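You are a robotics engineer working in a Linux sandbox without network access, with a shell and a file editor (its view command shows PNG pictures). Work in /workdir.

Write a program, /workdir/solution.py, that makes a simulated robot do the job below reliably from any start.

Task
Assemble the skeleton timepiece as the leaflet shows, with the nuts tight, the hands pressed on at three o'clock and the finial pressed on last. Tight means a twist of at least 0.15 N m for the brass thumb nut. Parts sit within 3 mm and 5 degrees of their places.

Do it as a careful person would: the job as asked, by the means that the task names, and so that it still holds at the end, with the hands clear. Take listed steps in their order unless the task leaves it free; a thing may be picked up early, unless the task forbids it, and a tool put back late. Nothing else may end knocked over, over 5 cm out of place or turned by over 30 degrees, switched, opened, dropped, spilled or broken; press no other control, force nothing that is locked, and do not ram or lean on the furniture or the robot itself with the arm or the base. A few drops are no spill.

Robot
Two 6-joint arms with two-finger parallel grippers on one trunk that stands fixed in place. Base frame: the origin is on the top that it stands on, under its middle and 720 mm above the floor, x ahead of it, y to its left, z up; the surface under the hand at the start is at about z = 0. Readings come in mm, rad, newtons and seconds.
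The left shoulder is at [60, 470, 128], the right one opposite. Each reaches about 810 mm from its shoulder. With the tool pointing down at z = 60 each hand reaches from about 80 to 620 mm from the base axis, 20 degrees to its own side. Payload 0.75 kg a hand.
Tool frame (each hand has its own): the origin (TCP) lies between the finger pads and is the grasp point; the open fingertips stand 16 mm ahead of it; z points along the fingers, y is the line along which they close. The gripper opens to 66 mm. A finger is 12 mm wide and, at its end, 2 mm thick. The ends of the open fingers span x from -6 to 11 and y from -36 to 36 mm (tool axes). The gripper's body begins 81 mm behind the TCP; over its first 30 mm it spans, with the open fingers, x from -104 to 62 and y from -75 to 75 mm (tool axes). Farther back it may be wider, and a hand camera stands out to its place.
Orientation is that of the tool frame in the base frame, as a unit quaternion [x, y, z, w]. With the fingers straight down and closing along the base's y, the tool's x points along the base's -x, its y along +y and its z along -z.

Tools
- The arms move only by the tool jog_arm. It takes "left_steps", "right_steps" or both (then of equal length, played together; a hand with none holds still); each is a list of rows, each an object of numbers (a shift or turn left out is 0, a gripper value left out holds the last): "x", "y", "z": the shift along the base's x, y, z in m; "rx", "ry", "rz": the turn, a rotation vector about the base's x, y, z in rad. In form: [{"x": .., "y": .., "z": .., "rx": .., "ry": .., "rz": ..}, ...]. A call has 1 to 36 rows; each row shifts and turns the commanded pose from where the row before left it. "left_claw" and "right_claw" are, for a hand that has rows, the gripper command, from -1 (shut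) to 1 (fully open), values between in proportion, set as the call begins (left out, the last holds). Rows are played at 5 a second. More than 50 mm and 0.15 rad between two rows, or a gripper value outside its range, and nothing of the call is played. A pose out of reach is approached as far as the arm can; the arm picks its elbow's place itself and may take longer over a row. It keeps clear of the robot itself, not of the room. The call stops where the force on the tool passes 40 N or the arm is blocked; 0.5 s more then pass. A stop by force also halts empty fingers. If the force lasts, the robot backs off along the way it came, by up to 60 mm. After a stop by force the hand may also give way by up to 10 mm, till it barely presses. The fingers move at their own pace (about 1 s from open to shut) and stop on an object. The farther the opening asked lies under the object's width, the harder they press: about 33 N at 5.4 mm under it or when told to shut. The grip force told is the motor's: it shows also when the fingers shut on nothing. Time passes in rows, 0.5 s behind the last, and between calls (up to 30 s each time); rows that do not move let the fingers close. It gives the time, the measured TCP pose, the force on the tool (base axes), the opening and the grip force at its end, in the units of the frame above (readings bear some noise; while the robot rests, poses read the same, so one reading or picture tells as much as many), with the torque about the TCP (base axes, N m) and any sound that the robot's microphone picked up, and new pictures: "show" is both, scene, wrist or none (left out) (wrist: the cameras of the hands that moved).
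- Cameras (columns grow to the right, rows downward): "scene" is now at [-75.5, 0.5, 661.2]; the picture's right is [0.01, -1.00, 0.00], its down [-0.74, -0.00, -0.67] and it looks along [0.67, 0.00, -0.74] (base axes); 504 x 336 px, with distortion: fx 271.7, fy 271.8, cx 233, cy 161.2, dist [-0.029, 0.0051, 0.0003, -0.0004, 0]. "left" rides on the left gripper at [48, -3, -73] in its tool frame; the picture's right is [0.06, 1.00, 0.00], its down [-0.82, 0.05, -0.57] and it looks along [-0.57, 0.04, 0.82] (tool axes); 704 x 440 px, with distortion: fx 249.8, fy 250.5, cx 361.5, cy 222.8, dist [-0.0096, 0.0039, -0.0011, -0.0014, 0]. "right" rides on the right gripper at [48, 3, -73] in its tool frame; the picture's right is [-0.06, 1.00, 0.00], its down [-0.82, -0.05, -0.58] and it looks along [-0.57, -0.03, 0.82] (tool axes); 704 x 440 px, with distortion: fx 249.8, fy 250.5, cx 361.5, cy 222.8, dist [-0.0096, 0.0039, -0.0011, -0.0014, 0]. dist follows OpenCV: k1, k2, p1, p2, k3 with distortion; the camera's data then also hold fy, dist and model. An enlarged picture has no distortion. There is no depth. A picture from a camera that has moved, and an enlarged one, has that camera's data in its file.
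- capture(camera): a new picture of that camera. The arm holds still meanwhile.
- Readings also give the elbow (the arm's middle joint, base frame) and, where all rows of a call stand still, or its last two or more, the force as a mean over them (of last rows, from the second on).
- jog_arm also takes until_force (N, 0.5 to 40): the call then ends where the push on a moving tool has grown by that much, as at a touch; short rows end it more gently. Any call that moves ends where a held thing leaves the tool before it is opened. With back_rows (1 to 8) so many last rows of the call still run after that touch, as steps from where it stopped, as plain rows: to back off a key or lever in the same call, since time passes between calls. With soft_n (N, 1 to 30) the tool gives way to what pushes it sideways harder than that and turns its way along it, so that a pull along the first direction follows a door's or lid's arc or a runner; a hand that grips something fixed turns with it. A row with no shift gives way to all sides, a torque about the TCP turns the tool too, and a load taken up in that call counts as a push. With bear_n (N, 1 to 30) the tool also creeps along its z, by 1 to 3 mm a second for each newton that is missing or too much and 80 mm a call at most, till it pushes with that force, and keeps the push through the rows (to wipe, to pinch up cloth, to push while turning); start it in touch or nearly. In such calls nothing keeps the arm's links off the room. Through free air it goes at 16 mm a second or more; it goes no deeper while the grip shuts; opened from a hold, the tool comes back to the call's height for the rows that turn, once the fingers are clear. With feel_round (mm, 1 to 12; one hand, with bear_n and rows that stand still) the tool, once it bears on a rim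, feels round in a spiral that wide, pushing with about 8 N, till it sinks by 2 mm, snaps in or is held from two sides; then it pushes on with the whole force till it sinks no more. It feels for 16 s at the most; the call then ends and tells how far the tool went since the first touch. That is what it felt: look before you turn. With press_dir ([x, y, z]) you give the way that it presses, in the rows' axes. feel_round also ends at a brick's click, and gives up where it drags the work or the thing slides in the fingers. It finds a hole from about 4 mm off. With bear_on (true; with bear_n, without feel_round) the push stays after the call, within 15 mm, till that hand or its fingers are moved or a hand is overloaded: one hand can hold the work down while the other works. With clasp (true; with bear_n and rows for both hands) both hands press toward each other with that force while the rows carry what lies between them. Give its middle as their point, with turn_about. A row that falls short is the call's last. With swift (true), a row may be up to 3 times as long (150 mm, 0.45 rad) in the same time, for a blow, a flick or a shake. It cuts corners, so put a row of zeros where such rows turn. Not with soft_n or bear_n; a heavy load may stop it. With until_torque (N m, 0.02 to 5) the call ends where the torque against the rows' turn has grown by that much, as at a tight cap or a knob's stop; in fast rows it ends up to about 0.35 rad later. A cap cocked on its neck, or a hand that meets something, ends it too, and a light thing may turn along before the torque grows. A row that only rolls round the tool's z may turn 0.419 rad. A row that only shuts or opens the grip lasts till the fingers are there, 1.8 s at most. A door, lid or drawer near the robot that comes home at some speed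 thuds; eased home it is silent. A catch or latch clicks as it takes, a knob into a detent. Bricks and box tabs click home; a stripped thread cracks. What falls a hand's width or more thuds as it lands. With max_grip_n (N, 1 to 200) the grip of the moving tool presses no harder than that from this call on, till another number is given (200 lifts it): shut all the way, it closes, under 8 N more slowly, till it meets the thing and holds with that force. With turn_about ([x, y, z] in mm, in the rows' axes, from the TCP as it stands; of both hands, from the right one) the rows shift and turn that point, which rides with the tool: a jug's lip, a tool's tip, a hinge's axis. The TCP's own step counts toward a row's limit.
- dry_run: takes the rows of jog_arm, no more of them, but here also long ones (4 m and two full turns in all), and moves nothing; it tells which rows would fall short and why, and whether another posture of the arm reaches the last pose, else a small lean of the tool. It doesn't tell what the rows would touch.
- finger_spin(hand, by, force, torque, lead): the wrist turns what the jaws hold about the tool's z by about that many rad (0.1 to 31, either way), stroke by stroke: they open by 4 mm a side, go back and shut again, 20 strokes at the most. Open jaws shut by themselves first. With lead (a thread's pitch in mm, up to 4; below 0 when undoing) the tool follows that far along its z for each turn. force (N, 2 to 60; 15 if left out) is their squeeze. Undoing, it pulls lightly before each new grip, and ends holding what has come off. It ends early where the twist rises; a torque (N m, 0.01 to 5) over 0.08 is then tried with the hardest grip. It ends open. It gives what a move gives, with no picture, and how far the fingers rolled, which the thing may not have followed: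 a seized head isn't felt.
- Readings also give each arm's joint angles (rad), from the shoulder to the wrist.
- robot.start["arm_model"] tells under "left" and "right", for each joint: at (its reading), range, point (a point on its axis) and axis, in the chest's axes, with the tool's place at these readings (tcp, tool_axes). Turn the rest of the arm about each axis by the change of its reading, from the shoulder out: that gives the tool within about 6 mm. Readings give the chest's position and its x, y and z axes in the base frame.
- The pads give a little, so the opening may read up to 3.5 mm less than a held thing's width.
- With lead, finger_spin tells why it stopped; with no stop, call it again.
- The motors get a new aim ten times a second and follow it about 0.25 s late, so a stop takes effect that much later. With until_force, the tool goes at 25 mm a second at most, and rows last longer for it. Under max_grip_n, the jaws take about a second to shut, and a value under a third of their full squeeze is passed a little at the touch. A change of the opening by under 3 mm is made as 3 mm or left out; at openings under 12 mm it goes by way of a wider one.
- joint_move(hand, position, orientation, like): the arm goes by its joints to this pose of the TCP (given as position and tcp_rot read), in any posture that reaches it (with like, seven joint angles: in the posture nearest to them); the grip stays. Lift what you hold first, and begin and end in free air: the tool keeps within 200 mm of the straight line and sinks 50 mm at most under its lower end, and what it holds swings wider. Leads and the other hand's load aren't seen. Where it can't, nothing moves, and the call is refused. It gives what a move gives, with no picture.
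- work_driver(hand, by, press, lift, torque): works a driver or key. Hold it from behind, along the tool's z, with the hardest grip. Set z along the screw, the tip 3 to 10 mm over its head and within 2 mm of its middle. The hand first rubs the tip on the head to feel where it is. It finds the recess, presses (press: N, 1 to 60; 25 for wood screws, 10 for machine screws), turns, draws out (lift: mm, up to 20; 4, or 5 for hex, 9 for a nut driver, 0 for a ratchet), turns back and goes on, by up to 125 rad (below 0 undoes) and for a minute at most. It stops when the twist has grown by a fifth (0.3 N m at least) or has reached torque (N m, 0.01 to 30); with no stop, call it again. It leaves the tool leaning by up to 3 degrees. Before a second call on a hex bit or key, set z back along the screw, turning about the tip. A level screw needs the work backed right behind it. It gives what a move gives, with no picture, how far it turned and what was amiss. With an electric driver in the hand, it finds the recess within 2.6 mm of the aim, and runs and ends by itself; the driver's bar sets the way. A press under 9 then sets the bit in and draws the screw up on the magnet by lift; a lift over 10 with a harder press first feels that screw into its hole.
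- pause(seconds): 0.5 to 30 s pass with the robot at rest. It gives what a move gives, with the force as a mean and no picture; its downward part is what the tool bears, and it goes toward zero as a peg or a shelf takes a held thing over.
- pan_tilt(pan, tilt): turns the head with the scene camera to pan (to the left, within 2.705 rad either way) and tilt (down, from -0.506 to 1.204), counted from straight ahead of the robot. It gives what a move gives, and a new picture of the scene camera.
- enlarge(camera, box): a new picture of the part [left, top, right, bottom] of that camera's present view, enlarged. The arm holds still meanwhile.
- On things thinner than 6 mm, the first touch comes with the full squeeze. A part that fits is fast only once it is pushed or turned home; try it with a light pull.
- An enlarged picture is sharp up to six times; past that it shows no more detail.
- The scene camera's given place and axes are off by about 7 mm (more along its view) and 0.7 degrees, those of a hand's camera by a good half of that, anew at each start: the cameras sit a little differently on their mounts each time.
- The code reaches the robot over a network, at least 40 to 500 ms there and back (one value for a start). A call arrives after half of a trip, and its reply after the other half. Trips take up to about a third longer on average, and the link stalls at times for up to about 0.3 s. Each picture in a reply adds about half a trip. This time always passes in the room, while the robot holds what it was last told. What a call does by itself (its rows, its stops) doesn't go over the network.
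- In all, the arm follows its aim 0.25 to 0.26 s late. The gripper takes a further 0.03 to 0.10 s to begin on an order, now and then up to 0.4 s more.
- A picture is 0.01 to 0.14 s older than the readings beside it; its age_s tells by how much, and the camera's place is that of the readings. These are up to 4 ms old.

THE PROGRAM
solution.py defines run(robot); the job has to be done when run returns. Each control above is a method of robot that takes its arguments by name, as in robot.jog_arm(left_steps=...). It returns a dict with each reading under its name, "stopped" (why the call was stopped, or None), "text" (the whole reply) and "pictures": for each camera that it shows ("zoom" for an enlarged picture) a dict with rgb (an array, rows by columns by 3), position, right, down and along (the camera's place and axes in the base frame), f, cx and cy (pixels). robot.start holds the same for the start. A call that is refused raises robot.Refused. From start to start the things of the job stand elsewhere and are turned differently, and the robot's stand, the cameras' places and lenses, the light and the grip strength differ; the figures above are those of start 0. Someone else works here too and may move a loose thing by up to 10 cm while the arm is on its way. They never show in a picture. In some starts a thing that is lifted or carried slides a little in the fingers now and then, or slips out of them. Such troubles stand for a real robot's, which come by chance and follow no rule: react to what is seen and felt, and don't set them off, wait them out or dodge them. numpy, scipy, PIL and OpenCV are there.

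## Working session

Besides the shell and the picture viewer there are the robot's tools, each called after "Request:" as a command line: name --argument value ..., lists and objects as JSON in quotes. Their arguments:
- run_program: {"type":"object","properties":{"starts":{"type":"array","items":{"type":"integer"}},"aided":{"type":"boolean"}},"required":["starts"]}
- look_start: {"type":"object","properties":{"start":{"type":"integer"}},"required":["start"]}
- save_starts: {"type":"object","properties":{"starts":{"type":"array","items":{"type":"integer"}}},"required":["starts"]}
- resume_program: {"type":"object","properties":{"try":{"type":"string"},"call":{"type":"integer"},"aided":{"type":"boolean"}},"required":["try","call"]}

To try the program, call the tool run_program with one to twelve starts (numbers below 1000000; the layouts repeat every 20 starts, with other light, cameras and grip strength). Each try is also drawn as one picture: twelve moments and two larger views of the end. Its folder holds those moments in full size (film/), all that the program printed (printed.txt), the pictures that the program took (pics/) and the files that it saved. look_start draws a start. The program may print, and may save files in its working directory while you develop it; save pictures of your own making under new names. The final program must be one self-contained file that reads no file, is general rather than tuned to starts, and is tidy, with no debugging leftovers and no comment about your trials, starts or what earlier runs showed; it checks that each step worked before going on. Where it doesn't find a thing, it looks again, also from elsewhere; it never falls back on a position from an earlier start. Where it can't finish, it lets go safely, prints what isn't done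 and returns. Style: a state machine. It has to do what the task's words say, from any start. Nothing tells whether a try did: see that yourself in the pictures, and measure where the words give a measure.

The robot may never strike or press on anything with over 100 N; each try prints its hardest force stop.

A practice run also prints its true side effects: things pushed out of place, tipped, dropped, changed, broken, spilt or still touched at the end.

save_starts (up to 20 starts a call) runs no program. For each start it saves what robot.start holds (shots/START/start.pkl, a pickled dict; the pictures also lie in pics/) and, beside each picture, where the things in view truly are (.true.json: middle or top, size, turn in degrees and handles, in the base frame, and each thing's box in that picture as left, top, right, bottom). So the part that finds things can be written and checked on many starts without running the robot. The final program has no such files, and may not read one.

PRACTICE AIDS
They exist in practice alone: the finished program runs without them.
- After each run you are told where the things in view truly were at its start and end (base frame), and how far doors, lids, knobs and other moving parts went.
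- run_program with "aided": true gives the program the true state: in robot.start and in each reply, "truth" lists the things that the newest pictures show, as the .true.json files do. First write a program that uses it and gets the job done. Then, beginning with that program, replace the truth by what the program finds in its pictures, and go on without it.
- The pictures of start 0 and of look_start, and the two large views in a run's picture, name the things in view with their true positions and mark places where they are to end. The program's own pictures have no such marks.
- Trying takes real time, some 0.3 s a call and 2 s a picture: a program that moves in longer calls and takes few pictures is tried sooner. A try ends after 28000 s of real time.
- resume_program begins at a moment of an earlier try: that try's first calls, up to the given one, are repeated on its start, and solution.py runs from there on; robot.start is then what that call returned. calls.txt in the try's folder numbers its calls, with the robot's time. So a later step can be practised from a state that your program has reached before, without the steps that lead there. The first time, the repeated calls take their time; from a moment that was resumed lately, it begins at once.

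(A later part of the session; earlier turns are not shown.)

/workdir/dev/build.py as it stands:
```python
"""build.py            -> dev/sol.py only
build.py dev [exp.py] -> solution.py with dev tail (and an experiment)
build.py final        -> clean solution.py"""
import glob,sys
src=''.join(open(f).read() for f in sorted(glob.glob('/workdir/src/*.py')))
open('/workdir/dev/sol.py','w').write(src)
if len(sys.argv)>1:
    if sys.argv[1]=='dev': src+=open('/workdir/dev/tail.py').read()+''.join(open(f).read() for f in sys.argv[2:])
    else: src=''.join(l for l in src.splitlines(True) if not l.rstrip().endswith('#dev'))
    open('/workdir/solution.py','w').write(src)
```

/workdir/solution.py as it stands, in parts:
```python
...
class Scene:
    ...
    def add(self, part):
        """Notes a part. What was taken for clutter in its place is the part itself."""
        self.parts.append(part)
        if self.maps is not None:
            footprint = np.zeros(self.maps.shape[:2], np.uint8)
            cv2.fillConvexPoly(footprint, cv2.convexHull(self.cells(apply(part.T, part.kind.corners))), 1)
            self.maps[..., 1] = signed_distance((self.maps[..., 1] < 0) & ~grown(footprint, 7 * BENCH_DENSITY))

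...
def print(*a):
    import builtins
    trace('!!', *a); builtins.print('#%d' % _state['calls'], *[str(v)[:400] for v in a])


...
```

```bash
cd /workdir && cat src/z_job.py src/k_handle.py
```

```text
# --------------------------------------------------------------------- job

MAX_MISHAPS, MAX_SEARCHES, MAX_RELAYS, MAX_REGRIPS = 8, 5, 8, 4


class State(Enum):
    CALIBRATE = auto()
    SURVEY = auto()
    CHOOSE = auto()
    LOCATE = auto()
    SEARCH = auto()
    PICK = auto()
    RELAY = auto()
    PUT_BACK = auto()
    LEAVE = auto()
    ALIGN = auto()
    INSERT = auto()
    SEAT = auto()
    SCREW = auto()
    PRESS = auto()
    TAMP = auto()
    CHECK = auto()
    REGRIP = auto()
    RECOVER = auto()
    FINISH = auto()
    DONE = auto()


class Job:
    """The state machine. The method of each state does its work and gives the next state."""

    def __init__(self, robot):
        self.scout = Scout(robot)
        self.scene = self.scout.scene
        self.done = self.mishaps = self.searches = self.relays = self.regrips = 0
        self.handling, self.plate_in_doubt, self.faults = None, False, []

    def run(self, state=State.CALIBRATE):
        while state is not State.DONE:
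            try:
                state = getattr(self, state.name.lower())()
            except Mishap as mishap:
                print(f"step {self.done + 1}, {state.name.lower()}: {mishap}")
                if self.done >= FRAGILE: return  #dev
                self.mishaps += 1
                self.plate_in_doubt |= state in (State.ALIGN, State.INSERT, State.SEAT, State.SCREW, State.PRESS, State.TAMP, State.CHECK)
                if self.mishaps > MAX_MISHAPS + 3:
                    state = State.FINISH
                elif state not in (State.CALIBRATE, State.SURVEY):
                    state = State.RECOVER

    @property
    def step(self):
        return LEAFLET[self.done]

    def calibrate(self):
        for arm in self.scout.arms:
            self.scout.rest(arm)
        for arm in self.scout.arms:
            self.scout.calibrate(arm)
        return State.SURVEY

    def survey(self):
        self.scout.survey()
        trace('missing', [kind.name for kind in self.scout.missing(KINDS + [BRIDGE])], len(self.scene.parts))  #dev
        return State.CHOOSE

    def choose(self):
        if self.done == STOP: return State.DONE  #dev
        if self.done == len(LEAFLET) or self.mishaps > MAX_MISHAPS or self.relays > MAX_RELAYS:
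            return State.FINISH
        if self.plate_in_doubt:
            return State.LOCATE
        if self.handling:
            return State.CHECK
        parts = [part for part in self.scene.parts if part.kind is self.step.kind and not part.mounted]
        if not parts:
            return State.SEARCH
        move = cheapest(plan_move(self.scout.arms, self.scene, part, self.step, self.relays) for part in parts)
        if move.cost >= NEVER:
            self.scout.lose(move.part, move.part.middle, False)
            raise Mishap("found no way to take it")
        trace('==', self.step.kind.name, move.arm.side, 'final' if move.final else 'relay', 'cost', move.cost, 'pitch', round(np.degrees(move.hold.pitch)), 'h', apply(move.hold.T, PAD)[2], 'from', move.part.middle, round(np.degrees(angle(move.part.T[:3, 2], EZ))), 'to', move.goal[:3, 3], round(np.degrees(angle(move.goal[:3, 2], EZ))))  #dev
        self.handling = Handling(self.scout, move)
        return State.PICK

    def locate(self):
        self.scout.locate_plate()
        self.plate_in_doubt = False
        return State.CHOOSE

    def search(self):
        if self.searches > MAX_SEARCHES:
            return State.FINISH
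        if not self.scout.search(self.step.kind, self.searches):
            self.searches += 1
        return State.CHOOSE

    def pick(self):
        handling = self.handling
        self.scene.tried_grips.append(handling.part.T @ handling.grip)
        if not handling.approach():
            return State.LEAVE
        handling.close_in()
        handling.shut()
        handling.lift()
        return State.ALIGN if handling.final else State.RELAY

    def relay(self):
        self.handling.lay_down()
        return State.LEAVE

    def put_back(self):
        self.handling.put_back()
        return State.LEAVE

    def leave(self):
        """Leaves a part on the bench. If it was laid down other than upright, it may have rolled, and is sought anew."""
        handling, part = self.handling, self.handling.part
        handling.withdraw()
        if handling.origin and part.T[2, 2] < 0.99:
            self.scout.lose(part, part.middle, True)
        self.handling, self.relays = None, self.relays + 1
        return State.CHOOSE

    def align(self):
        self.handling.align(self.step)
        return State.INSERT

    def insert(self):
        self.handling.insert(self.step)
        return State[self.step.fixing]

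    def seat(self):
        self.handling.seat(self.step)
        return State.CHECK

    def screw(self):
        if self.handling.holding:
            self.handling.let_go()
        self.handling.withdraw()
        if not isinstance(self.handling, Screwing):
            self.handling = Screwing(self.scout, self.handling.part, self.step)
        self.handling.tighten()
        return State.CHECK

    def press(self):
        self.handling.press(self.step)
        return State.CHECK

    def tamp(self):
        self.handling.tamp(self.step)
        return State.CHECK

    def check(self):
        """Lets go and looks. A part that is not as it should be is worked on again, unless it is fast."""
        handling, near, name = self.handling, self.handling.holding, self.step.kind.name
        if near:
            handling.let_go()
        else:
            handling.track(self.step)
        gap, askew = handling.inspect(self.step, near)
        handling.engaged = True
        fixed = {"SEAT": True, "SCREW": handling.tight, "PRESS": handling.arm.snapped}[self.step.fixing]
        if self.step.fixing != "SEAT" and fixed:
            self.faults += [f"the {name} is fast, but sits badly"] * bool(askew > rad(8) or gap > 3.5)
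        elif gap > SEATED or askew > rad(3) or not fixed:
            self.regrips += 1
            if self.regrips <= MAX_REGRIPS:
                tampable = self.step.fixing == "PRESS" and gap < 5 and askew < rad(2.5)
                return State.TAMP if tampable and self.regrips % 2 else State.REGRIP
            if gap > 3:
                return State.FINISH
            self.faults.append(f"the {name} may be loose or point aside")
        handling.part.T, handling.part.mounted = self.scene.plate.T @ inv(handling.plate.T) @ handling.goal, True
        self.plate_in_doubt = handling.plate_has_strayed()
        self.done += 1
        self.mishaps = self.searches = self.relays = self.regrips = 0
        self.handling, self.scene.tried_grips = None, []
        handling.withdraw()
        return State.CHOOSE

    def regrip(self):
        """Takes hold again of a part that sits badly on its post."""
        if self.step.kind is not NUT:
            self.handling.take_again(self.step)
        return State[self.step.fixing]

    def recover(self):
        """Frees the hand. A part that may be on its post stays there, one that is merely held is put back, any other is sought anew."""
        handling = self.handling
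        if handling:
            arm = handling.arm
            place = apply(arm.tool(), TIP) if handling.holding else handling.part.middle
            handling.holding &= arm.opening > handling.hold.least
            if handling.holding and not handling.engaged:
                return State.PUT_BACK
            if handling.holding:
                handling.let_go()
            else:
                arm.set_fingers(handling.hold.opening)
                arm.glide(handling.backed(arm.tool(), 25))
            handling.withdraw()
            if not handling.on_post:
                self.scout.lose(handling.part, place, handling.genuine)
                self.handling = None
        return State.CHOOSE

    def finish(self):
        for arm in self.scout.arms:
            with suppress(Mishap):
                arm.set_fingers(OPEN)
                arm.glide(raised(arm.tool(), max(CARRY_HEIGHT - apply(arm.tool(), TIP)[2], 0)))
            with suppress(Mishap):
                self.scout.rest(arm)
        if self.faults or self.done < len(LEAFLET):
            print("not done:", ", ".join(self.faults + [step.kind.name for step in LEAFLET[self.done:]]))
        return State.DONE


def run(robot):
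    Job(robot).run()
# ----------------------------------------------------------- handling a part

SEATED = 2.2


def surroundings(T, kind, margin):
    """Points round a part, for an enlarged picture to take in."""
    return (apply(T, kind.corners)[:, None] + margin * np.vstack([np.eye(3), -np.eye(3)])).reshape(-1, 3)


class Handling:
    """One arm carrying out one planned move of a part."""

    def __init__(self, scout, move):
        self.scout, self.scene = scout, scout.scene
        self.arm, self.part, self.kind, self.hold, self.goal = move.arm, move.part, move.part.kind, move.hold, move.goal
        self.part.T = self.part.T @ move.flip
        self.grip = self.planned_grip = move.grip
        self.final = move.final
        self.genuine = self.holding = self.on_post = self.engaged = self.tight = self.arm.snapped = False
        self.origin, self.plate, self.clearance = None, self.scene.plate, 0

    def aloft(self, T, height=CARRY_HEIGHT):
        """A pose of the tool, raised till neither it nor the part could meet anything."""
        lowest = min(apply(T @ inv(self.grip), self.kind.corners)[:, 2].min(), apply(T, TIP)[2])
        return raised(T, max(height - lowest, 0))

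    # Taking up

    def find_part(self, reach):
        """Finds the lying part anew, from where the hand is."""
        part = self.part
        picture = self.arm.picture(surroundings(part.T, self.kind, reach + 4))
        flat = abs(part.T[2, 2]) > 0.999
        screens = self.scene.screens(part.middle, 60, part)
        fit = refine(picture, self.kind, part.T, screens, reach, 0.01 if flat else 0.06, reach / 2, 0.7)
        fit = turn_pointed(picture, self.kind, fit, screens)
        trace('find', fit.support, fit.T[:3, 3], fit.T[:3, 3] - part.T[:3, 3], np.degrees(angle(fit.T[:3, 2], EZ))); mark((self.kind, fit.T))  #dev
        if fit.support < 0.45 * self.kind.plainness:
            return False
        part.T = turn_dial(picture, self.kind, fit.T)
        return True

    def backed(self, T, lift):
        """A pose of the tool, so many mm higher. From a tipped wheel it backs out along the fingers, to clear the disc."""
        return T @ pose(EZ * lift / min(T[2, 2], -0.45)) if self.kind.sprawling and abs(self.part.T[2, 2]) < 0.94 else raised(T, lift)

    def approach(self, grip=None):
        """Brings the open fingers over the part, finding it anew on the way; tells whether the grip still suits it."""
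        arm, part = self.arm, self.part
        self.grip = self.planned_grip if grip is None else grip
        tip = apply(part.T @ self.grip, TIP)[2]
        self.clearance = lift = apply(part.T, self.kind.corners)[:, 2].max() + 8 - tip
        self.scout.travel(arm, self.aloft(self.backed(part.T @ self.grip, lift)), self.hold.opening)
        for higher, reach in (max(80 - tip, 40) - lift, 14), (0, 4):
            arm.glide(raised(self.backed(part.T @ self.grip, lift), higher))
            pointing = part.T[:3, 0]
            if not self.find_part(reach):
                raise Mishap("it is not where it was")
            if self.kind.keyed and not self.on_post and angle(part.T[:3, 0], pointing) > rad(17):
                return False
        self.genuine = True
        return True

    def close_in(self):
        for lift, tolerance in (self.clearance - 3, 1.5), (2, 1.5), (0, 1.1):
            self.home_in(lift, tolerance)

    def home_in(self, lift, tolerance):
        """Steers the pads to so many mm above their place on the part."""
        arm, T = self.arm, self.backed(self.part.T @ self.grip, lift)
        high = 0
        for gain in (1, 0.7, 0.6, 0.6, 0):
            miss = apply(arm.tool(), PAD) - apply(T, PAD)
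            aside, high = np.hypot(*miss[:2]), (high + 1) * (miss[2] > 3)
            trace('  reach', lift, gain, miss, arm.load()) if gain < 0.65 else 0  #dev
            if aside < tolerance and abs(miss[2]) < max(tolerance, 1.1 + lift / 2):
                return
            if high and arm.load() > 10 or high > 2 and gain == 0 and lift < 3:
                raise Mishap("the fingers were stopped on their way down")
            if 0 < gain < 1 and aside < tolerance + 0.5 and abs(miss[2]) > 2:
                arm.sink(0.75 * miss[2], PAD)
            elif gain:
                arm.steer(T, PAD, 0.4 + lift / 6, gain)
        if aside > 5:
            raise Mishap("the fingers could not be brought round it")

    def shut(self, max_grip_n=200):
        arm = self.arm
        held = inv(arm.tool()) @ self.part.T
        arm.set_fingers(0, max_grip_n=max_grip_n)
        trace('shut', arm.opening, self.hold.width, (inv(self.part.T @ self.grip) @ arm.tool())[:3, 3], arm.force)  #dev
        if not self.hold.least < arm.opening < self.hold.width + 2.5:
            self.genuine = False
            raise Mishap("the fingers did not close on the part")
        self.grip = inv(pose(-EY * apply(held @ self.grip, PAD)[1]) @ held)
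        self.holding = True

    def lift(self):
        arm, self.origin = self.arm, (self.part.T, self.arm.tool())
        arm.follow(arm.line(arm.tool(), raised(arm.tool(), 30), 12) + arm.line(raised(arm.tool(), 30), self.aloft(arm.tool())))
        self.look_at_held()
        self.check_grip()

    def look_at_held(self):
        self.see_held(self.arm.picture(surroundings(self.arm.tool() @ inv(self.grip), self.kind, 10)))

    def see_held(self, picture, screens=()):
        """Finds how the part sits in the fingers. Unless it is plainly as it was, it is sought more widely."""
        tool = self.arm.tool()
        T, pad = tool @ inv(self.grip), apply(tool, PAD)
        axis, closing, away = T[:3, 2], tool[:3, 1], unit(pad - picture.eye)
        axes, rolls, fits = square_up(np.c_[cross(closing, axis), closing, axis]), self.kind in POINTED, []
        for spread in (1, 3):
            prior = stiffness([0.03, 0.05 * spread, 0.04 * spread ** rolls], [1.5 * spread, 1, 1.5 * spread], axes)
            steps = np.arange(-spread, spread + 1)
            guesses = [moved(T, np.r_[0.06 * i * closing + 0.09 * k * axis, 1.8 * j * away], pad)
                       for i, j, k in product(steps, steps, steps if rolls else [0]) if abs(i) + abs(j) + abs(k) <= 2 * spread]
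            fit = seek_edges(picture, self.kind.solids, guesses, apply(self.grip, PAD), prior, 2 * spread, screens, 2 * spread, T)
            fits.append((fit.support - 0.04 * spread, fit))
            if fit.support > 0.72 * self.kind.plainness:
                break
        fit = max(fits, key=lambda item: item[0])[1]
        change = inv(tool) @ fit.T @ inv(T) @ tool  #dev
        trace('held', fit.support, 'pad', apply(change, PAD) - PAD, 'turn', np.degrees(rotvec(change)), 'opening', self.arm.opening) if fit.support < 0.7 or np.abs(apply(change, PAD) - PAD).max() > 0.5 or np.abs(rotvec(change)).max() > 0.02 else 0; mark((self.kind, fit.T))  #dev
< truncated lines 348-379 >
..., span=50):
        """Sees plate and part in one picture, and notes where the part's mouth is from the post's tip."""
        arm = self.arm
        self.part.T = arm.tool() @ inv(self.grip)
        posts = apply(self.plate.T, [step.tip, self.plate.tip])
        picture = arm.picture(np.vstack([posts[0] + ring(span, -25, 8), posts[1] + ring(20, 0, 8),
                                         apply(self.part.T, np.vstack([step.mouth + ring(30, 15, 8), self.kind.corners]))]))
        self.see_held(picture, [(self.plate.shape, self.plate.T)])
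        self.see_plate(picture)
        self.measure(step)
        trace('offset', self.offset, 'tilt', np.degrees(rotvec(inv(self.goal) @ self.part.T)), arm.force)  #dev

    def measure(self, step):
        self.offset = apply(inv(self.plate.T), apply(self.part.T, step.mouth) - self.bias) - step.tip

    def astray(self, aside=np.zeros(3)):
        """How far the mouth is out of line with the post, or with a place beside it."""
        return np.hypot(*(self.offset - aside @ self.plate.T[:3, :3])[:2])

    def track(self, step):
        """Begins to follow the plate, from where the scene has it."""
        self.goal = self.scene.plate.T @ inv(self.plate.T) @ self.goal
        self.plate, self.bias = Tracker(self.arm, self.scene.assembly(), self.scene.plate.T, step.tip), np.zeros(3)

    def align(self, step):
        arm = self.arm
        self.track(step)
        self.scout.travel(arm, self.aloft(self.over(step, 25)))
        arm.glide(self.over(step, 22))
        self.sight(step, 200)
        arm.glide(self.over(step, 7), 8)
        self.sight(step)

    def hover(self, step, mouths, aside):
        """Brings the mouth into line with the post, a little above it. A part that is on another post is not lifted."""
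        lowest = -np.inf if self.engaged else 1.5
        for tolerance, gain in zip((0.5, 0.6, 0.7, 0.8, 1, 1.2, 1.5), (1, 0.7, 0.6, 0.6, 0.6, 0.6, 0.6)):
            if not lowest < self.offset[2] < 11:
                self.arm.sink(self.offset[2] - 6, PAD)
            elif self.astray(aside) > max(tolerance + 0.3 * self.engaged, np.linalg.norm(aside) / 3.5):
                self.arm.steer(pose(aside) @ self.over(step, np.clip(self.offset[2], lowest + 2.5, 8)), mouths, 2.5, gain)
            else:
                return
            self.sight(step)
        if self.astray(aside) > 5:
            raise Mishap("the part could not be brought into line")

    def tap(self, step, mouths, aside):
        self.check_grip()
        self.hover(step, mouths, aside)
        self.arm.sink(self.offset[2] + max(9, step.bite + 5), PAD)
        self.sight(step)

    def back_off(self, step, trust):
        """Lifts the part off the post's tip. Where it was stopped tells how deep in the picture the tip truly is."""
        ray = apply(self.plate.T, step.tip) - self.arm.camera()[:3, 3]
        if abs(self.offset[2]) < 3.5:
            self.bias = self.bias + trust * self.offset[2] * ray / ray[2]
        trace('blocked; bias', self.bias)  #dev
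        self.arm.sink(-17, PAD, True)
        self.sight(step)

    def engage(self, step, mouths):
        """Taps the part onto the tip of a post. One that goes on only a little way first feels how high the tip is."""
        if step.bite < 3:
            self.tap(step, mouths, 4.3 * self.arm.tool()[:3, 1] * [1, 1, 0])
            self.back_off(step, 1)
        for aside in np.vstack([np.zeros((3, 3)), ring(1.3, 0, 4)]):
            self.tap(step, mouths, aside)
            if self.offset[2] > -step.bite:
                trace('stir')  #dev
                self.arm.stir()
                self.sight(step)
            if self.offset[2] < -step.bite and self.astray() < 5.5:
                return
            self.back_off(step, 0.7 * (step.bite > 3))
        raise Mishap("the part did not go on its post")

    def slide_down(self, step, gap):
        arm = self.arm
        arm.follow(arm.line(arm.tool(arm.due), self.over(step, gap), 6), touching=True)
        self.sight(step)

    def insert(self, step):
        """Gets the part onto its post. The bridge goes onto the tall pin first, and down it till it is just over the studs."""
        self.on_post = True
        self.engage(step, [apply(inv(self.grip), step.mouth)])
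        if self.kind is BRIDGE:
            self.slide_down(BRIDGE_END, 6)
            if angle(self.part.T[:3, 2], EZ) > rad(6):
                raise Mishap("the bridge hangs on the tall pin")
        self.engaged = True

    def meet_studs(self):
        """Lines the bridge up with the studs, and works it over their tips."""
        arm = self.arm
        self.measure(BRIDGE_END)
        for radius in (0, 1, 1.5, 2, 1.5, 2.5):
            if self.offset[2] < -BRIDGE_END.bite:
                return
            if radius:
                arm.relax()
            self.hover(BRIDGE_END, apply(inv(self.grip), [BRIDGE_MIDDLE.mouth, BRIDGE_END.mouth]), np.zeros(3))
            arm.sink(max(self.offset[2], 0) + 9, PAD)
            if radius:
                arm.wiggle(radius, radius / 110)
            self.sight(BRIDGE_END)

    def gap(self):
        """How far the held part, or the higher end of the bridge, is above its seat."""
        ends = np.outer([-1, 1], BRIDGE_END.mouth) * (self.kind is BRIDGE)
        return apply(inv(pose(self.bias) @ self.goal) @ self.part.T, ends)[:, 2].max()

    def seat(self, step):
        """Slides the part down to its seat. Where it hangs on the way, it is worked round till it drops."""
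        if self.kind is BRIDGE:
            self.meet_studs()
        elif self.kind.keyed and self.gap() > 9:
            self.slide_down(step, 8 - step.travel)
            self.point(step)
        self.slide_down(step, (1.5 if step.fixing == "PRESS" else 0.5) - step.travel)
        if self.astray() > 5.5:
            self.engaged = False
            raise Mishap("the part has gone down beside its post")
        self.point(step)
        for radius in (0, 1.5, 2.5, 3.5):
            if self.gap() < 3:
                break
            self.arm.sink(min(self.gap(), 3), PAD, True)
            if radius:
                self.arm.wiggle(radius, radius / 160 * (self.kind is BRIDGE))
            self.sight(step)

    def misturn(self, step):
        """How far the held part is turned on its post and, if it is to be pressed on, cocked; zero where that is slight."""
        pressed, keyed = step.fixing == "PRESS", self.kind.keyed and self.kind is not BRIDGE
        error = rotvec(self.arm.tool() @ inv(self.grip) @ inv(self.goal)) * [pressed, pressed, keyed]
        return error * (np.abs(error) > rad([4.5, 4.5, 1.2]))

    def point(self, step):
        """Turns the held part on its post till it is straight. A clock hand is looked at closely for that."""
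        arm = self.arm
        for _ in range(4):
            if self.kind in (HOUR, MINUTE):
                self.grip = turn(-EZ * rotvec(inv(self.part.T) @ self.see_seated(step).T)[2]) @ self.grip
            if arm.snapped or not self.misturn(step).any():
                return
            T = moved(arm.tool(arm.due), np.r_[-0.85 * self.misturn(step), 0, 0, 0], apply(self.goal, step.mouth))
            arm.follow([arm.joints(arm.reachable(T))] * 2, touching=True)
            self.sight(step)

    def bear_down(self, step, point):
        """Presses harder each time, till the part snaps home, the fingers slide or the arm can do no more.

        The finial cocks easily, so it is worked round under the load.
        """
        arm = self.arm
        top = apply(arm.tool(), point)[2]
        with suppress(Mishap):
            for _ in range(12):
                if arm.snapped or apply(arm.tool(), point)[2] < top - 6 or arm.load() > 22:
                    return
                arm.push(5 if arm.load() < 2 else 3, point)
                trace('  push', _, 'sunk', top - apply(arm.tool(), point)[2], 'load', arm.load(), arm.force, _tr(_NAMES[self.kind.name]))  #dev
                if self.kind is FINIAL and arm.load() > 6 and not arm.snapped:
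                    arm.stir(0.6, 0)
                    trace('  stirred', 'sunk', top - apply(arm.tool(), point)[2], 'load', arm.load(), arm.force, _tr(_NAMES[self.kind.name]))  #dev
                if self.holding and not arm.snapped and (self.misturn(step).any() or apply(arm.tool(), point)[2] < top - 4):
                    self.sight(step)
                    self.point(step)

    def press(self, step):
        self.seat(step)
        self.bear_down(step, apply(inv(self.grip), step.mouth))

    def tamp(self, step):
        """Presses on top of the free part with the fingertips, which straddle the pin if that stands out."""
        arm = self.arm
        self.withdraw()
        leans = rad([0, 10, 20, 30])
        grips = np.array([pose(EZ * (self.kind.height + 3), tool_axes(0, lean)) @ pose(-TIP - EX * min(20 * lean, 4)) for lean in leans])
        grips = (SPINS[:, None] @ grips).reshape(-1, 4, 4)
        costs = pose_costs(arm, self.scene, self.goal @ grips, self.hold.opening, 40, self.part) + 20 * np.tile(leans, len(SPINS))
        costs += 4 * np.linalg.norm(grips[:, :3, 0] - self.planned_grip[:3, 0], axis=1)
        self.approach(grips[costs.argmin()])
        self.close_in()
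        corner = apply(inv(self.grip), EZ * (self.kind.height + 3))
        arm.set_fingers(0 if self.kind is FINIAL else 4.8)
        arm.sink(apply(inv(self.part.T) @ arm.tool(), corner)[2] - self.kind.height + 1, corner)
        trace('tamp', np.degrees(angle(self.grip[:3, 2], -EZ)), apply(inv(self.part.T) @ arm.tool(), corner), _tr(_NAMES[self.kind.name]))  #dev
        self.bear_down(step, corner)
        arm.relax()
        arm.sink(-8, corner)
        arm.set_fingers(self.hold.opening)

    def let_go(self):
        arm = self.arm
        with suppress(Mishap):
            arm.relax()
        arm.set_fingers(min(OPEN, self.hold.width + 8), max_grip_n=200)
        self.holding = False
        arm.glide(self.backed(arm.tool(), 25), 12)

    def see_seated(self, step):
        """Finds how high the part sits on its post and which way it points; gives its fit."""
        picture = self.arm.picture(surroundings(self.goal, self.kind, 25))
        self.part.T = self.part.T if self.holding else self.goal
        self.see_plate(picture)
        post, keyed = apply(self.plate.T, step.tip), self.kind in POINTED
        guesses = [moved(self.goal, np.r_[EZ * yaw, EZ * height], post)
                   for height in np.arange(-2, 21 if self.kind is BRIDGE else 15, 2) for yaw in np.arange(-3 * keyed, 3 * keyed + 1) * 0.09]
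        prior, screens = stiffness([0.02, 0.02, 0.1], [1, 1, 3]), [(self.plate.shape, self.plate.T)]
        fit = seek_edges(picture, self.kind.solids, guesses, self.kind.centre, prior, 1.5, screens, 4)
        if keyed:
            guesses = [fit.T @ turn(EZ * yaw) for yaw in np.arange(-4, 5) * 0.035]
            fit = max((fit_edges([picture], self.kind.solids, T, self.kind.centre, prior, (3, 2, 2), screens) for T in guesses),
                      key=lambda fit: fit.support)
            fit = turn_pointed(picture, self.kind, fit, screens)
        fit.T = turn_dial(picture, self.kind, fit.T)
        trace('check', fit.support, (inv(self.goal) @ fit.T)[:3, 3], np.degrees(rotvec(inv(self.goal) @ fit.T)), _tr(_NAMES.get(self.kind.name, self.kind.name), self.goal[:3, 3])); mark((self.kind, fit.T))  #dev
        return fit

    def inspect(self, step, near):
        """How far the free part is above its seat, and how far it points aside.

        It is seen from where the hand is, if that is near, else from the side.
        """
        looks = []
        for bearing in [None] * (near and self.kind is not BRIDGE) + [0, 0.7 * self.arm.sign]:
            if bearing is not None:
                self.withdraw()
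                self.scout.view(self.arm, apply(self.goal, self.kind.centre), 215, bearing, rad(30), rad(20))
            fit = self.see_seated(step)
            error, support = inv(self.goal) @ fit.T, fit.support / self.kind.plainness
            gap, askew = error[2, 3], abs(rotvec(error)[2]) * self.kind.keyed
            doubtful = gap > SEATED or askew > rad(4)
            looks.append((support - 0.15 * doubtful, fit.T, gap, askew))
            if support > 0.5 and (not doubtful or bearing is not None):
                break
        merit, self.part.T, gap, askew = max(looks, key=lambda look: look[0])
        if merit < 0.33:
            self.on_post = False
            raise Mishap("the part is not seen on its post")
        return gap, askew

    def take_again(self, step):
        """Takes hold of the part on its post. One that points aside may need another grip."""
        self.withdraw()
        if self.kind in POINTED:
            move = Planner(self.arm, self.scene, self.part, self.part.T).to_seat(step)
            if move.cost < NEVER:
                self.hold, self.planned_grip = move.hold, move.grip
        self.approach()
        self.close_in()
        self.shut()
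        self.sight(step)

    def plate_has_strayed(self):
        posts = [[*post, STUD_TOP] for post in STUDS]
        return np.linalg.norm(apply(self.plate.T, posts) - apply(self.scene.plate.T, posts), axis=1).max() > 6

    # Putting on the bench

    def lay_down(self):
        arm = self.arm
        self.scout.travel(arm, self.aloft(self.goal @ self.grip))
        arm.glide(raised(self.goal @ self.grip, 25))
        with suppress(Mishap):
            self.look_at_held()
        arm.steer(raised(self.goal @ self.grip, 8), PAD)
        with suppress(Mishap):
            arm.steer(raised(self.goal @ self.grip, -2), PAD)
        self.part.T = self.goal
        self.let_go()

    def put_back(self):
        """Sets the part down where it was taken: as it lay or, if it has slid too far for that, with the hand as it was."""
        self.withdraw()
        if self.arm.opening < self.hold.least:
            raise Mishap("the part has left the fingers")
        self.on_post = False
        with suppress(Mishap):
            self.look_at_held()
        self.goal, tool = self.origin
        if self.awkwardness(self.goal) > 20:
            ground, lowest = (apply(T, self.kind.corners)[:, 2].min() for T in (self.goal, tool @ inv(self.grip)))
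            self.goal = raised(tool @ inv(self.grip), max(ground - lowest, 0))
        self.lay_down()

    def withdraw(self):
        """Lifts the hand straight up, clear of everything."""
        arm = self.arm
        for height in (CARRY_HEIGHT, CARRY_HEIGHT - 15, CARRY_HEIGHT - 30):
            T = self.aloft(arm.tool(), height) if self.holding else raised(arm.tool(), max(height - apply(arm.tool(), TIP)[2], 0))
            if arm.leeway(T) > 0:
                break
        arm.glide(T)
```

```bash
cd /workdir && cat dev/resume.txt; cat > dev/lint.py <<'E'
import ast, sys, builtins, symtable, re
f = sys.argv[1]
src = open(f).read()
tree = ast.parse(src)
top = symtable.symtable(src, f, 'exec')
defined = {s.get_name() for s in top.get_symbols() if s.is_assigned() or s.is_imported() or s.is_namespace()}
used = set()
def walk(t):
    for s in t.get_symbols():
        if s.is_referenced() and (s.is_global() or t is top):
            used.add(s.get_name())
            if s.get_name() not in defined and not hasattr(builtins, s.get_name()):
                print('undefined', s.get_name(), 'in', t.get_name())
        if t is not top and t.get_type() == 'function' and s.is_local() and not s.is_referenced() and s.get_name() not in ('_', 'self', '.0'):
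            def free(u, n): return any(n in [x.get_name() for x in c.get_symbols() if x.is_free()] or free(c, n) for c in u.get_children())
            if not free(t, s.get_name()): print('unused local', s.get_name(), 'in', t.get_name())
    for c in t.get_children(): walk(c)
walk(top)
print('unused globals', sorted(defined - used))
loads, stores = set(), set()
for n in ast.walk(tree):
    if isinstance(n, ast.Attribute):
        (loads if isinstance(n.ctx, ast.Load) else stores).add(n.attr)
    if isinstance(n, ast.ClassDef):
        for b in n.body:
            if isinstance(b, ast.FunctionDef): stores.add(b.name)
            if isinstance(b, ast.AnnAssign): stores.add(b.target.id)
            if isinstance(b, ast.Assign):
                for t in b.targets:
                    for x in ast.walk(t):
                        if isinstance(x, ast.Name): stores.add(x.id)
import numpy as np, cv2
known = set(dir(np)) | set(dir(np.ndarray)) | set(dir(cv2)) | set(dir(list)) | set(dir(dict)) | set(dir(np.linalg)) | set(dir(str))
print('read, never set', sorted(loads - stores - known))
print('set, never read', sorted(stores - loads))
E
python dev/build.py final >/dev/null; cp solution.py /tmp/final_try.py; python dev/lint.py /tmp/final_try.py; python dev/build.py dev; cd dev; time python t30.py 043 21 24 32 37 2>&1 | tail -80
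```

```text
024_start3 123
unused local eye in edges
unused local X in edges
unused local eye in edges
unused local eye in hides
unused local margin in hides
unused local eye in edges
unused local solids in fit_edges
unused local screens in fit_edges
unused local reaches in seek_edges
unused local X in distance
unused local depth in refine
unused local away in refine
unused local screens in identify
unused local side in finger_section
unused local inner in finger_section
unused local outer in finger_section
unused local across in reachable
unused local radius in wiggle
unused local sway in wiggle
unused local T in wiggle
unused local point in push
unused local prior in find_mount
unused local toward in find_mount
unused local guesses in find_mount
unused local away in update
unused local without in things
unused local point in screens
unused local reach in screens
unused local merit in free_places
unused local known in missing
unused local only_new in sweep
unused local away in see_held
unused local post in see_seated
unused globals ['Hole', 'run', 'stud', 'swing']
read, never set ['Refused', 'as_matrix', 'as_quat', 'as_rotvec', 'from_euler', 'from_matrix', 'from_quat', 'start']
set, never read ['check', 'choose', 'finish', 'leave', 'locate', 'pick', 'recover', 'regrip', 'relay', 'screw']
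043_start21 main:l10/1 cent:l10/1 thir:l-10/2 four:l20/4 esca:l20/5 pall:l30/10 bell:r20/3 bras:l-10/1 bras:l-10/1(t0>0>0)>r-10/1 stee:r10/5 brid:l10/4 bras:l-30/11[l0,27] bras:r0/2[r0,27] bras:r10/2[r20,13] cloc:r20/12 hour:r20/13 minu:r-20/13 fini:r80/40(t92>30>0)>l10/6 32s
043_start24 main:l10/1 cent:l20/2 thir:l-20/4 four:l30/9 esca:r0/2 pall:l30/5{6s}(t0>0>0)>r0/3 bell:r-10/1 bras:l-10/1 bras:l-50/13(t90>0>0)>r-10/1 stee:r0/4 brid:r0/3 bras:r-20/6[l0,26] bras:r0/2[r0,26] bras:r0/2[r0,26] cloc:r10/3 hour:r10/10 MISSING minute hand fini:r20/10 34s
043_start32 main:l0/0 cent:l0/0 thir:l0/0 four:l10/1 esca:l10/3 pall:l20/5 bell:r20/2 bras:l-10/1 bras:l-40/11{7s}(t89>0>0)>r-10/2 stee:r20/8 brid:l0/2 bras:r0/1{8s}(t0>0>0)>l10/2[l0,26] bras:r0/2[r0,26] bras:r-40/12[r40,12] cloc:r-10/3{7s}(t9>0>0)>l0/2 hour:r30/18{18s}(t0>0>0)>l10/8 MISSING minute hand fini:r10/5{12s}(t0>0>0)>l0/4 76s
043_start37 main:l0/0 cent:l10/2 thir:l10/1 four:l20/4 esca:r10/3 MISSING pallet anchor bell:r10/1 bras:l-10/2 bras:l50/8(t90>0>0)>r-10/1 stee:r10/5 brid:l10/3 bras:l30/7[l0,27] bras:r0/2[r0,26] bras:r10/2[r20,12] cloc:r0/2(t0>0>0)>l10/2 hour:r30/6{18s}(t0>0>0)>l-10/8 MISSING minute hand fini:r20/10 47s
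real	3m10.074s
user	3m9.899s
sys	0m0.057s
```

```bash
cd /workdir; rm -rf /tmp/src_044; cp -r src /tmp/src_044; df -h /workdir | tail -1; du -sh runs
```

```text
/dev/vda        252G   11G   71G  14% /
9.2G	runs
```

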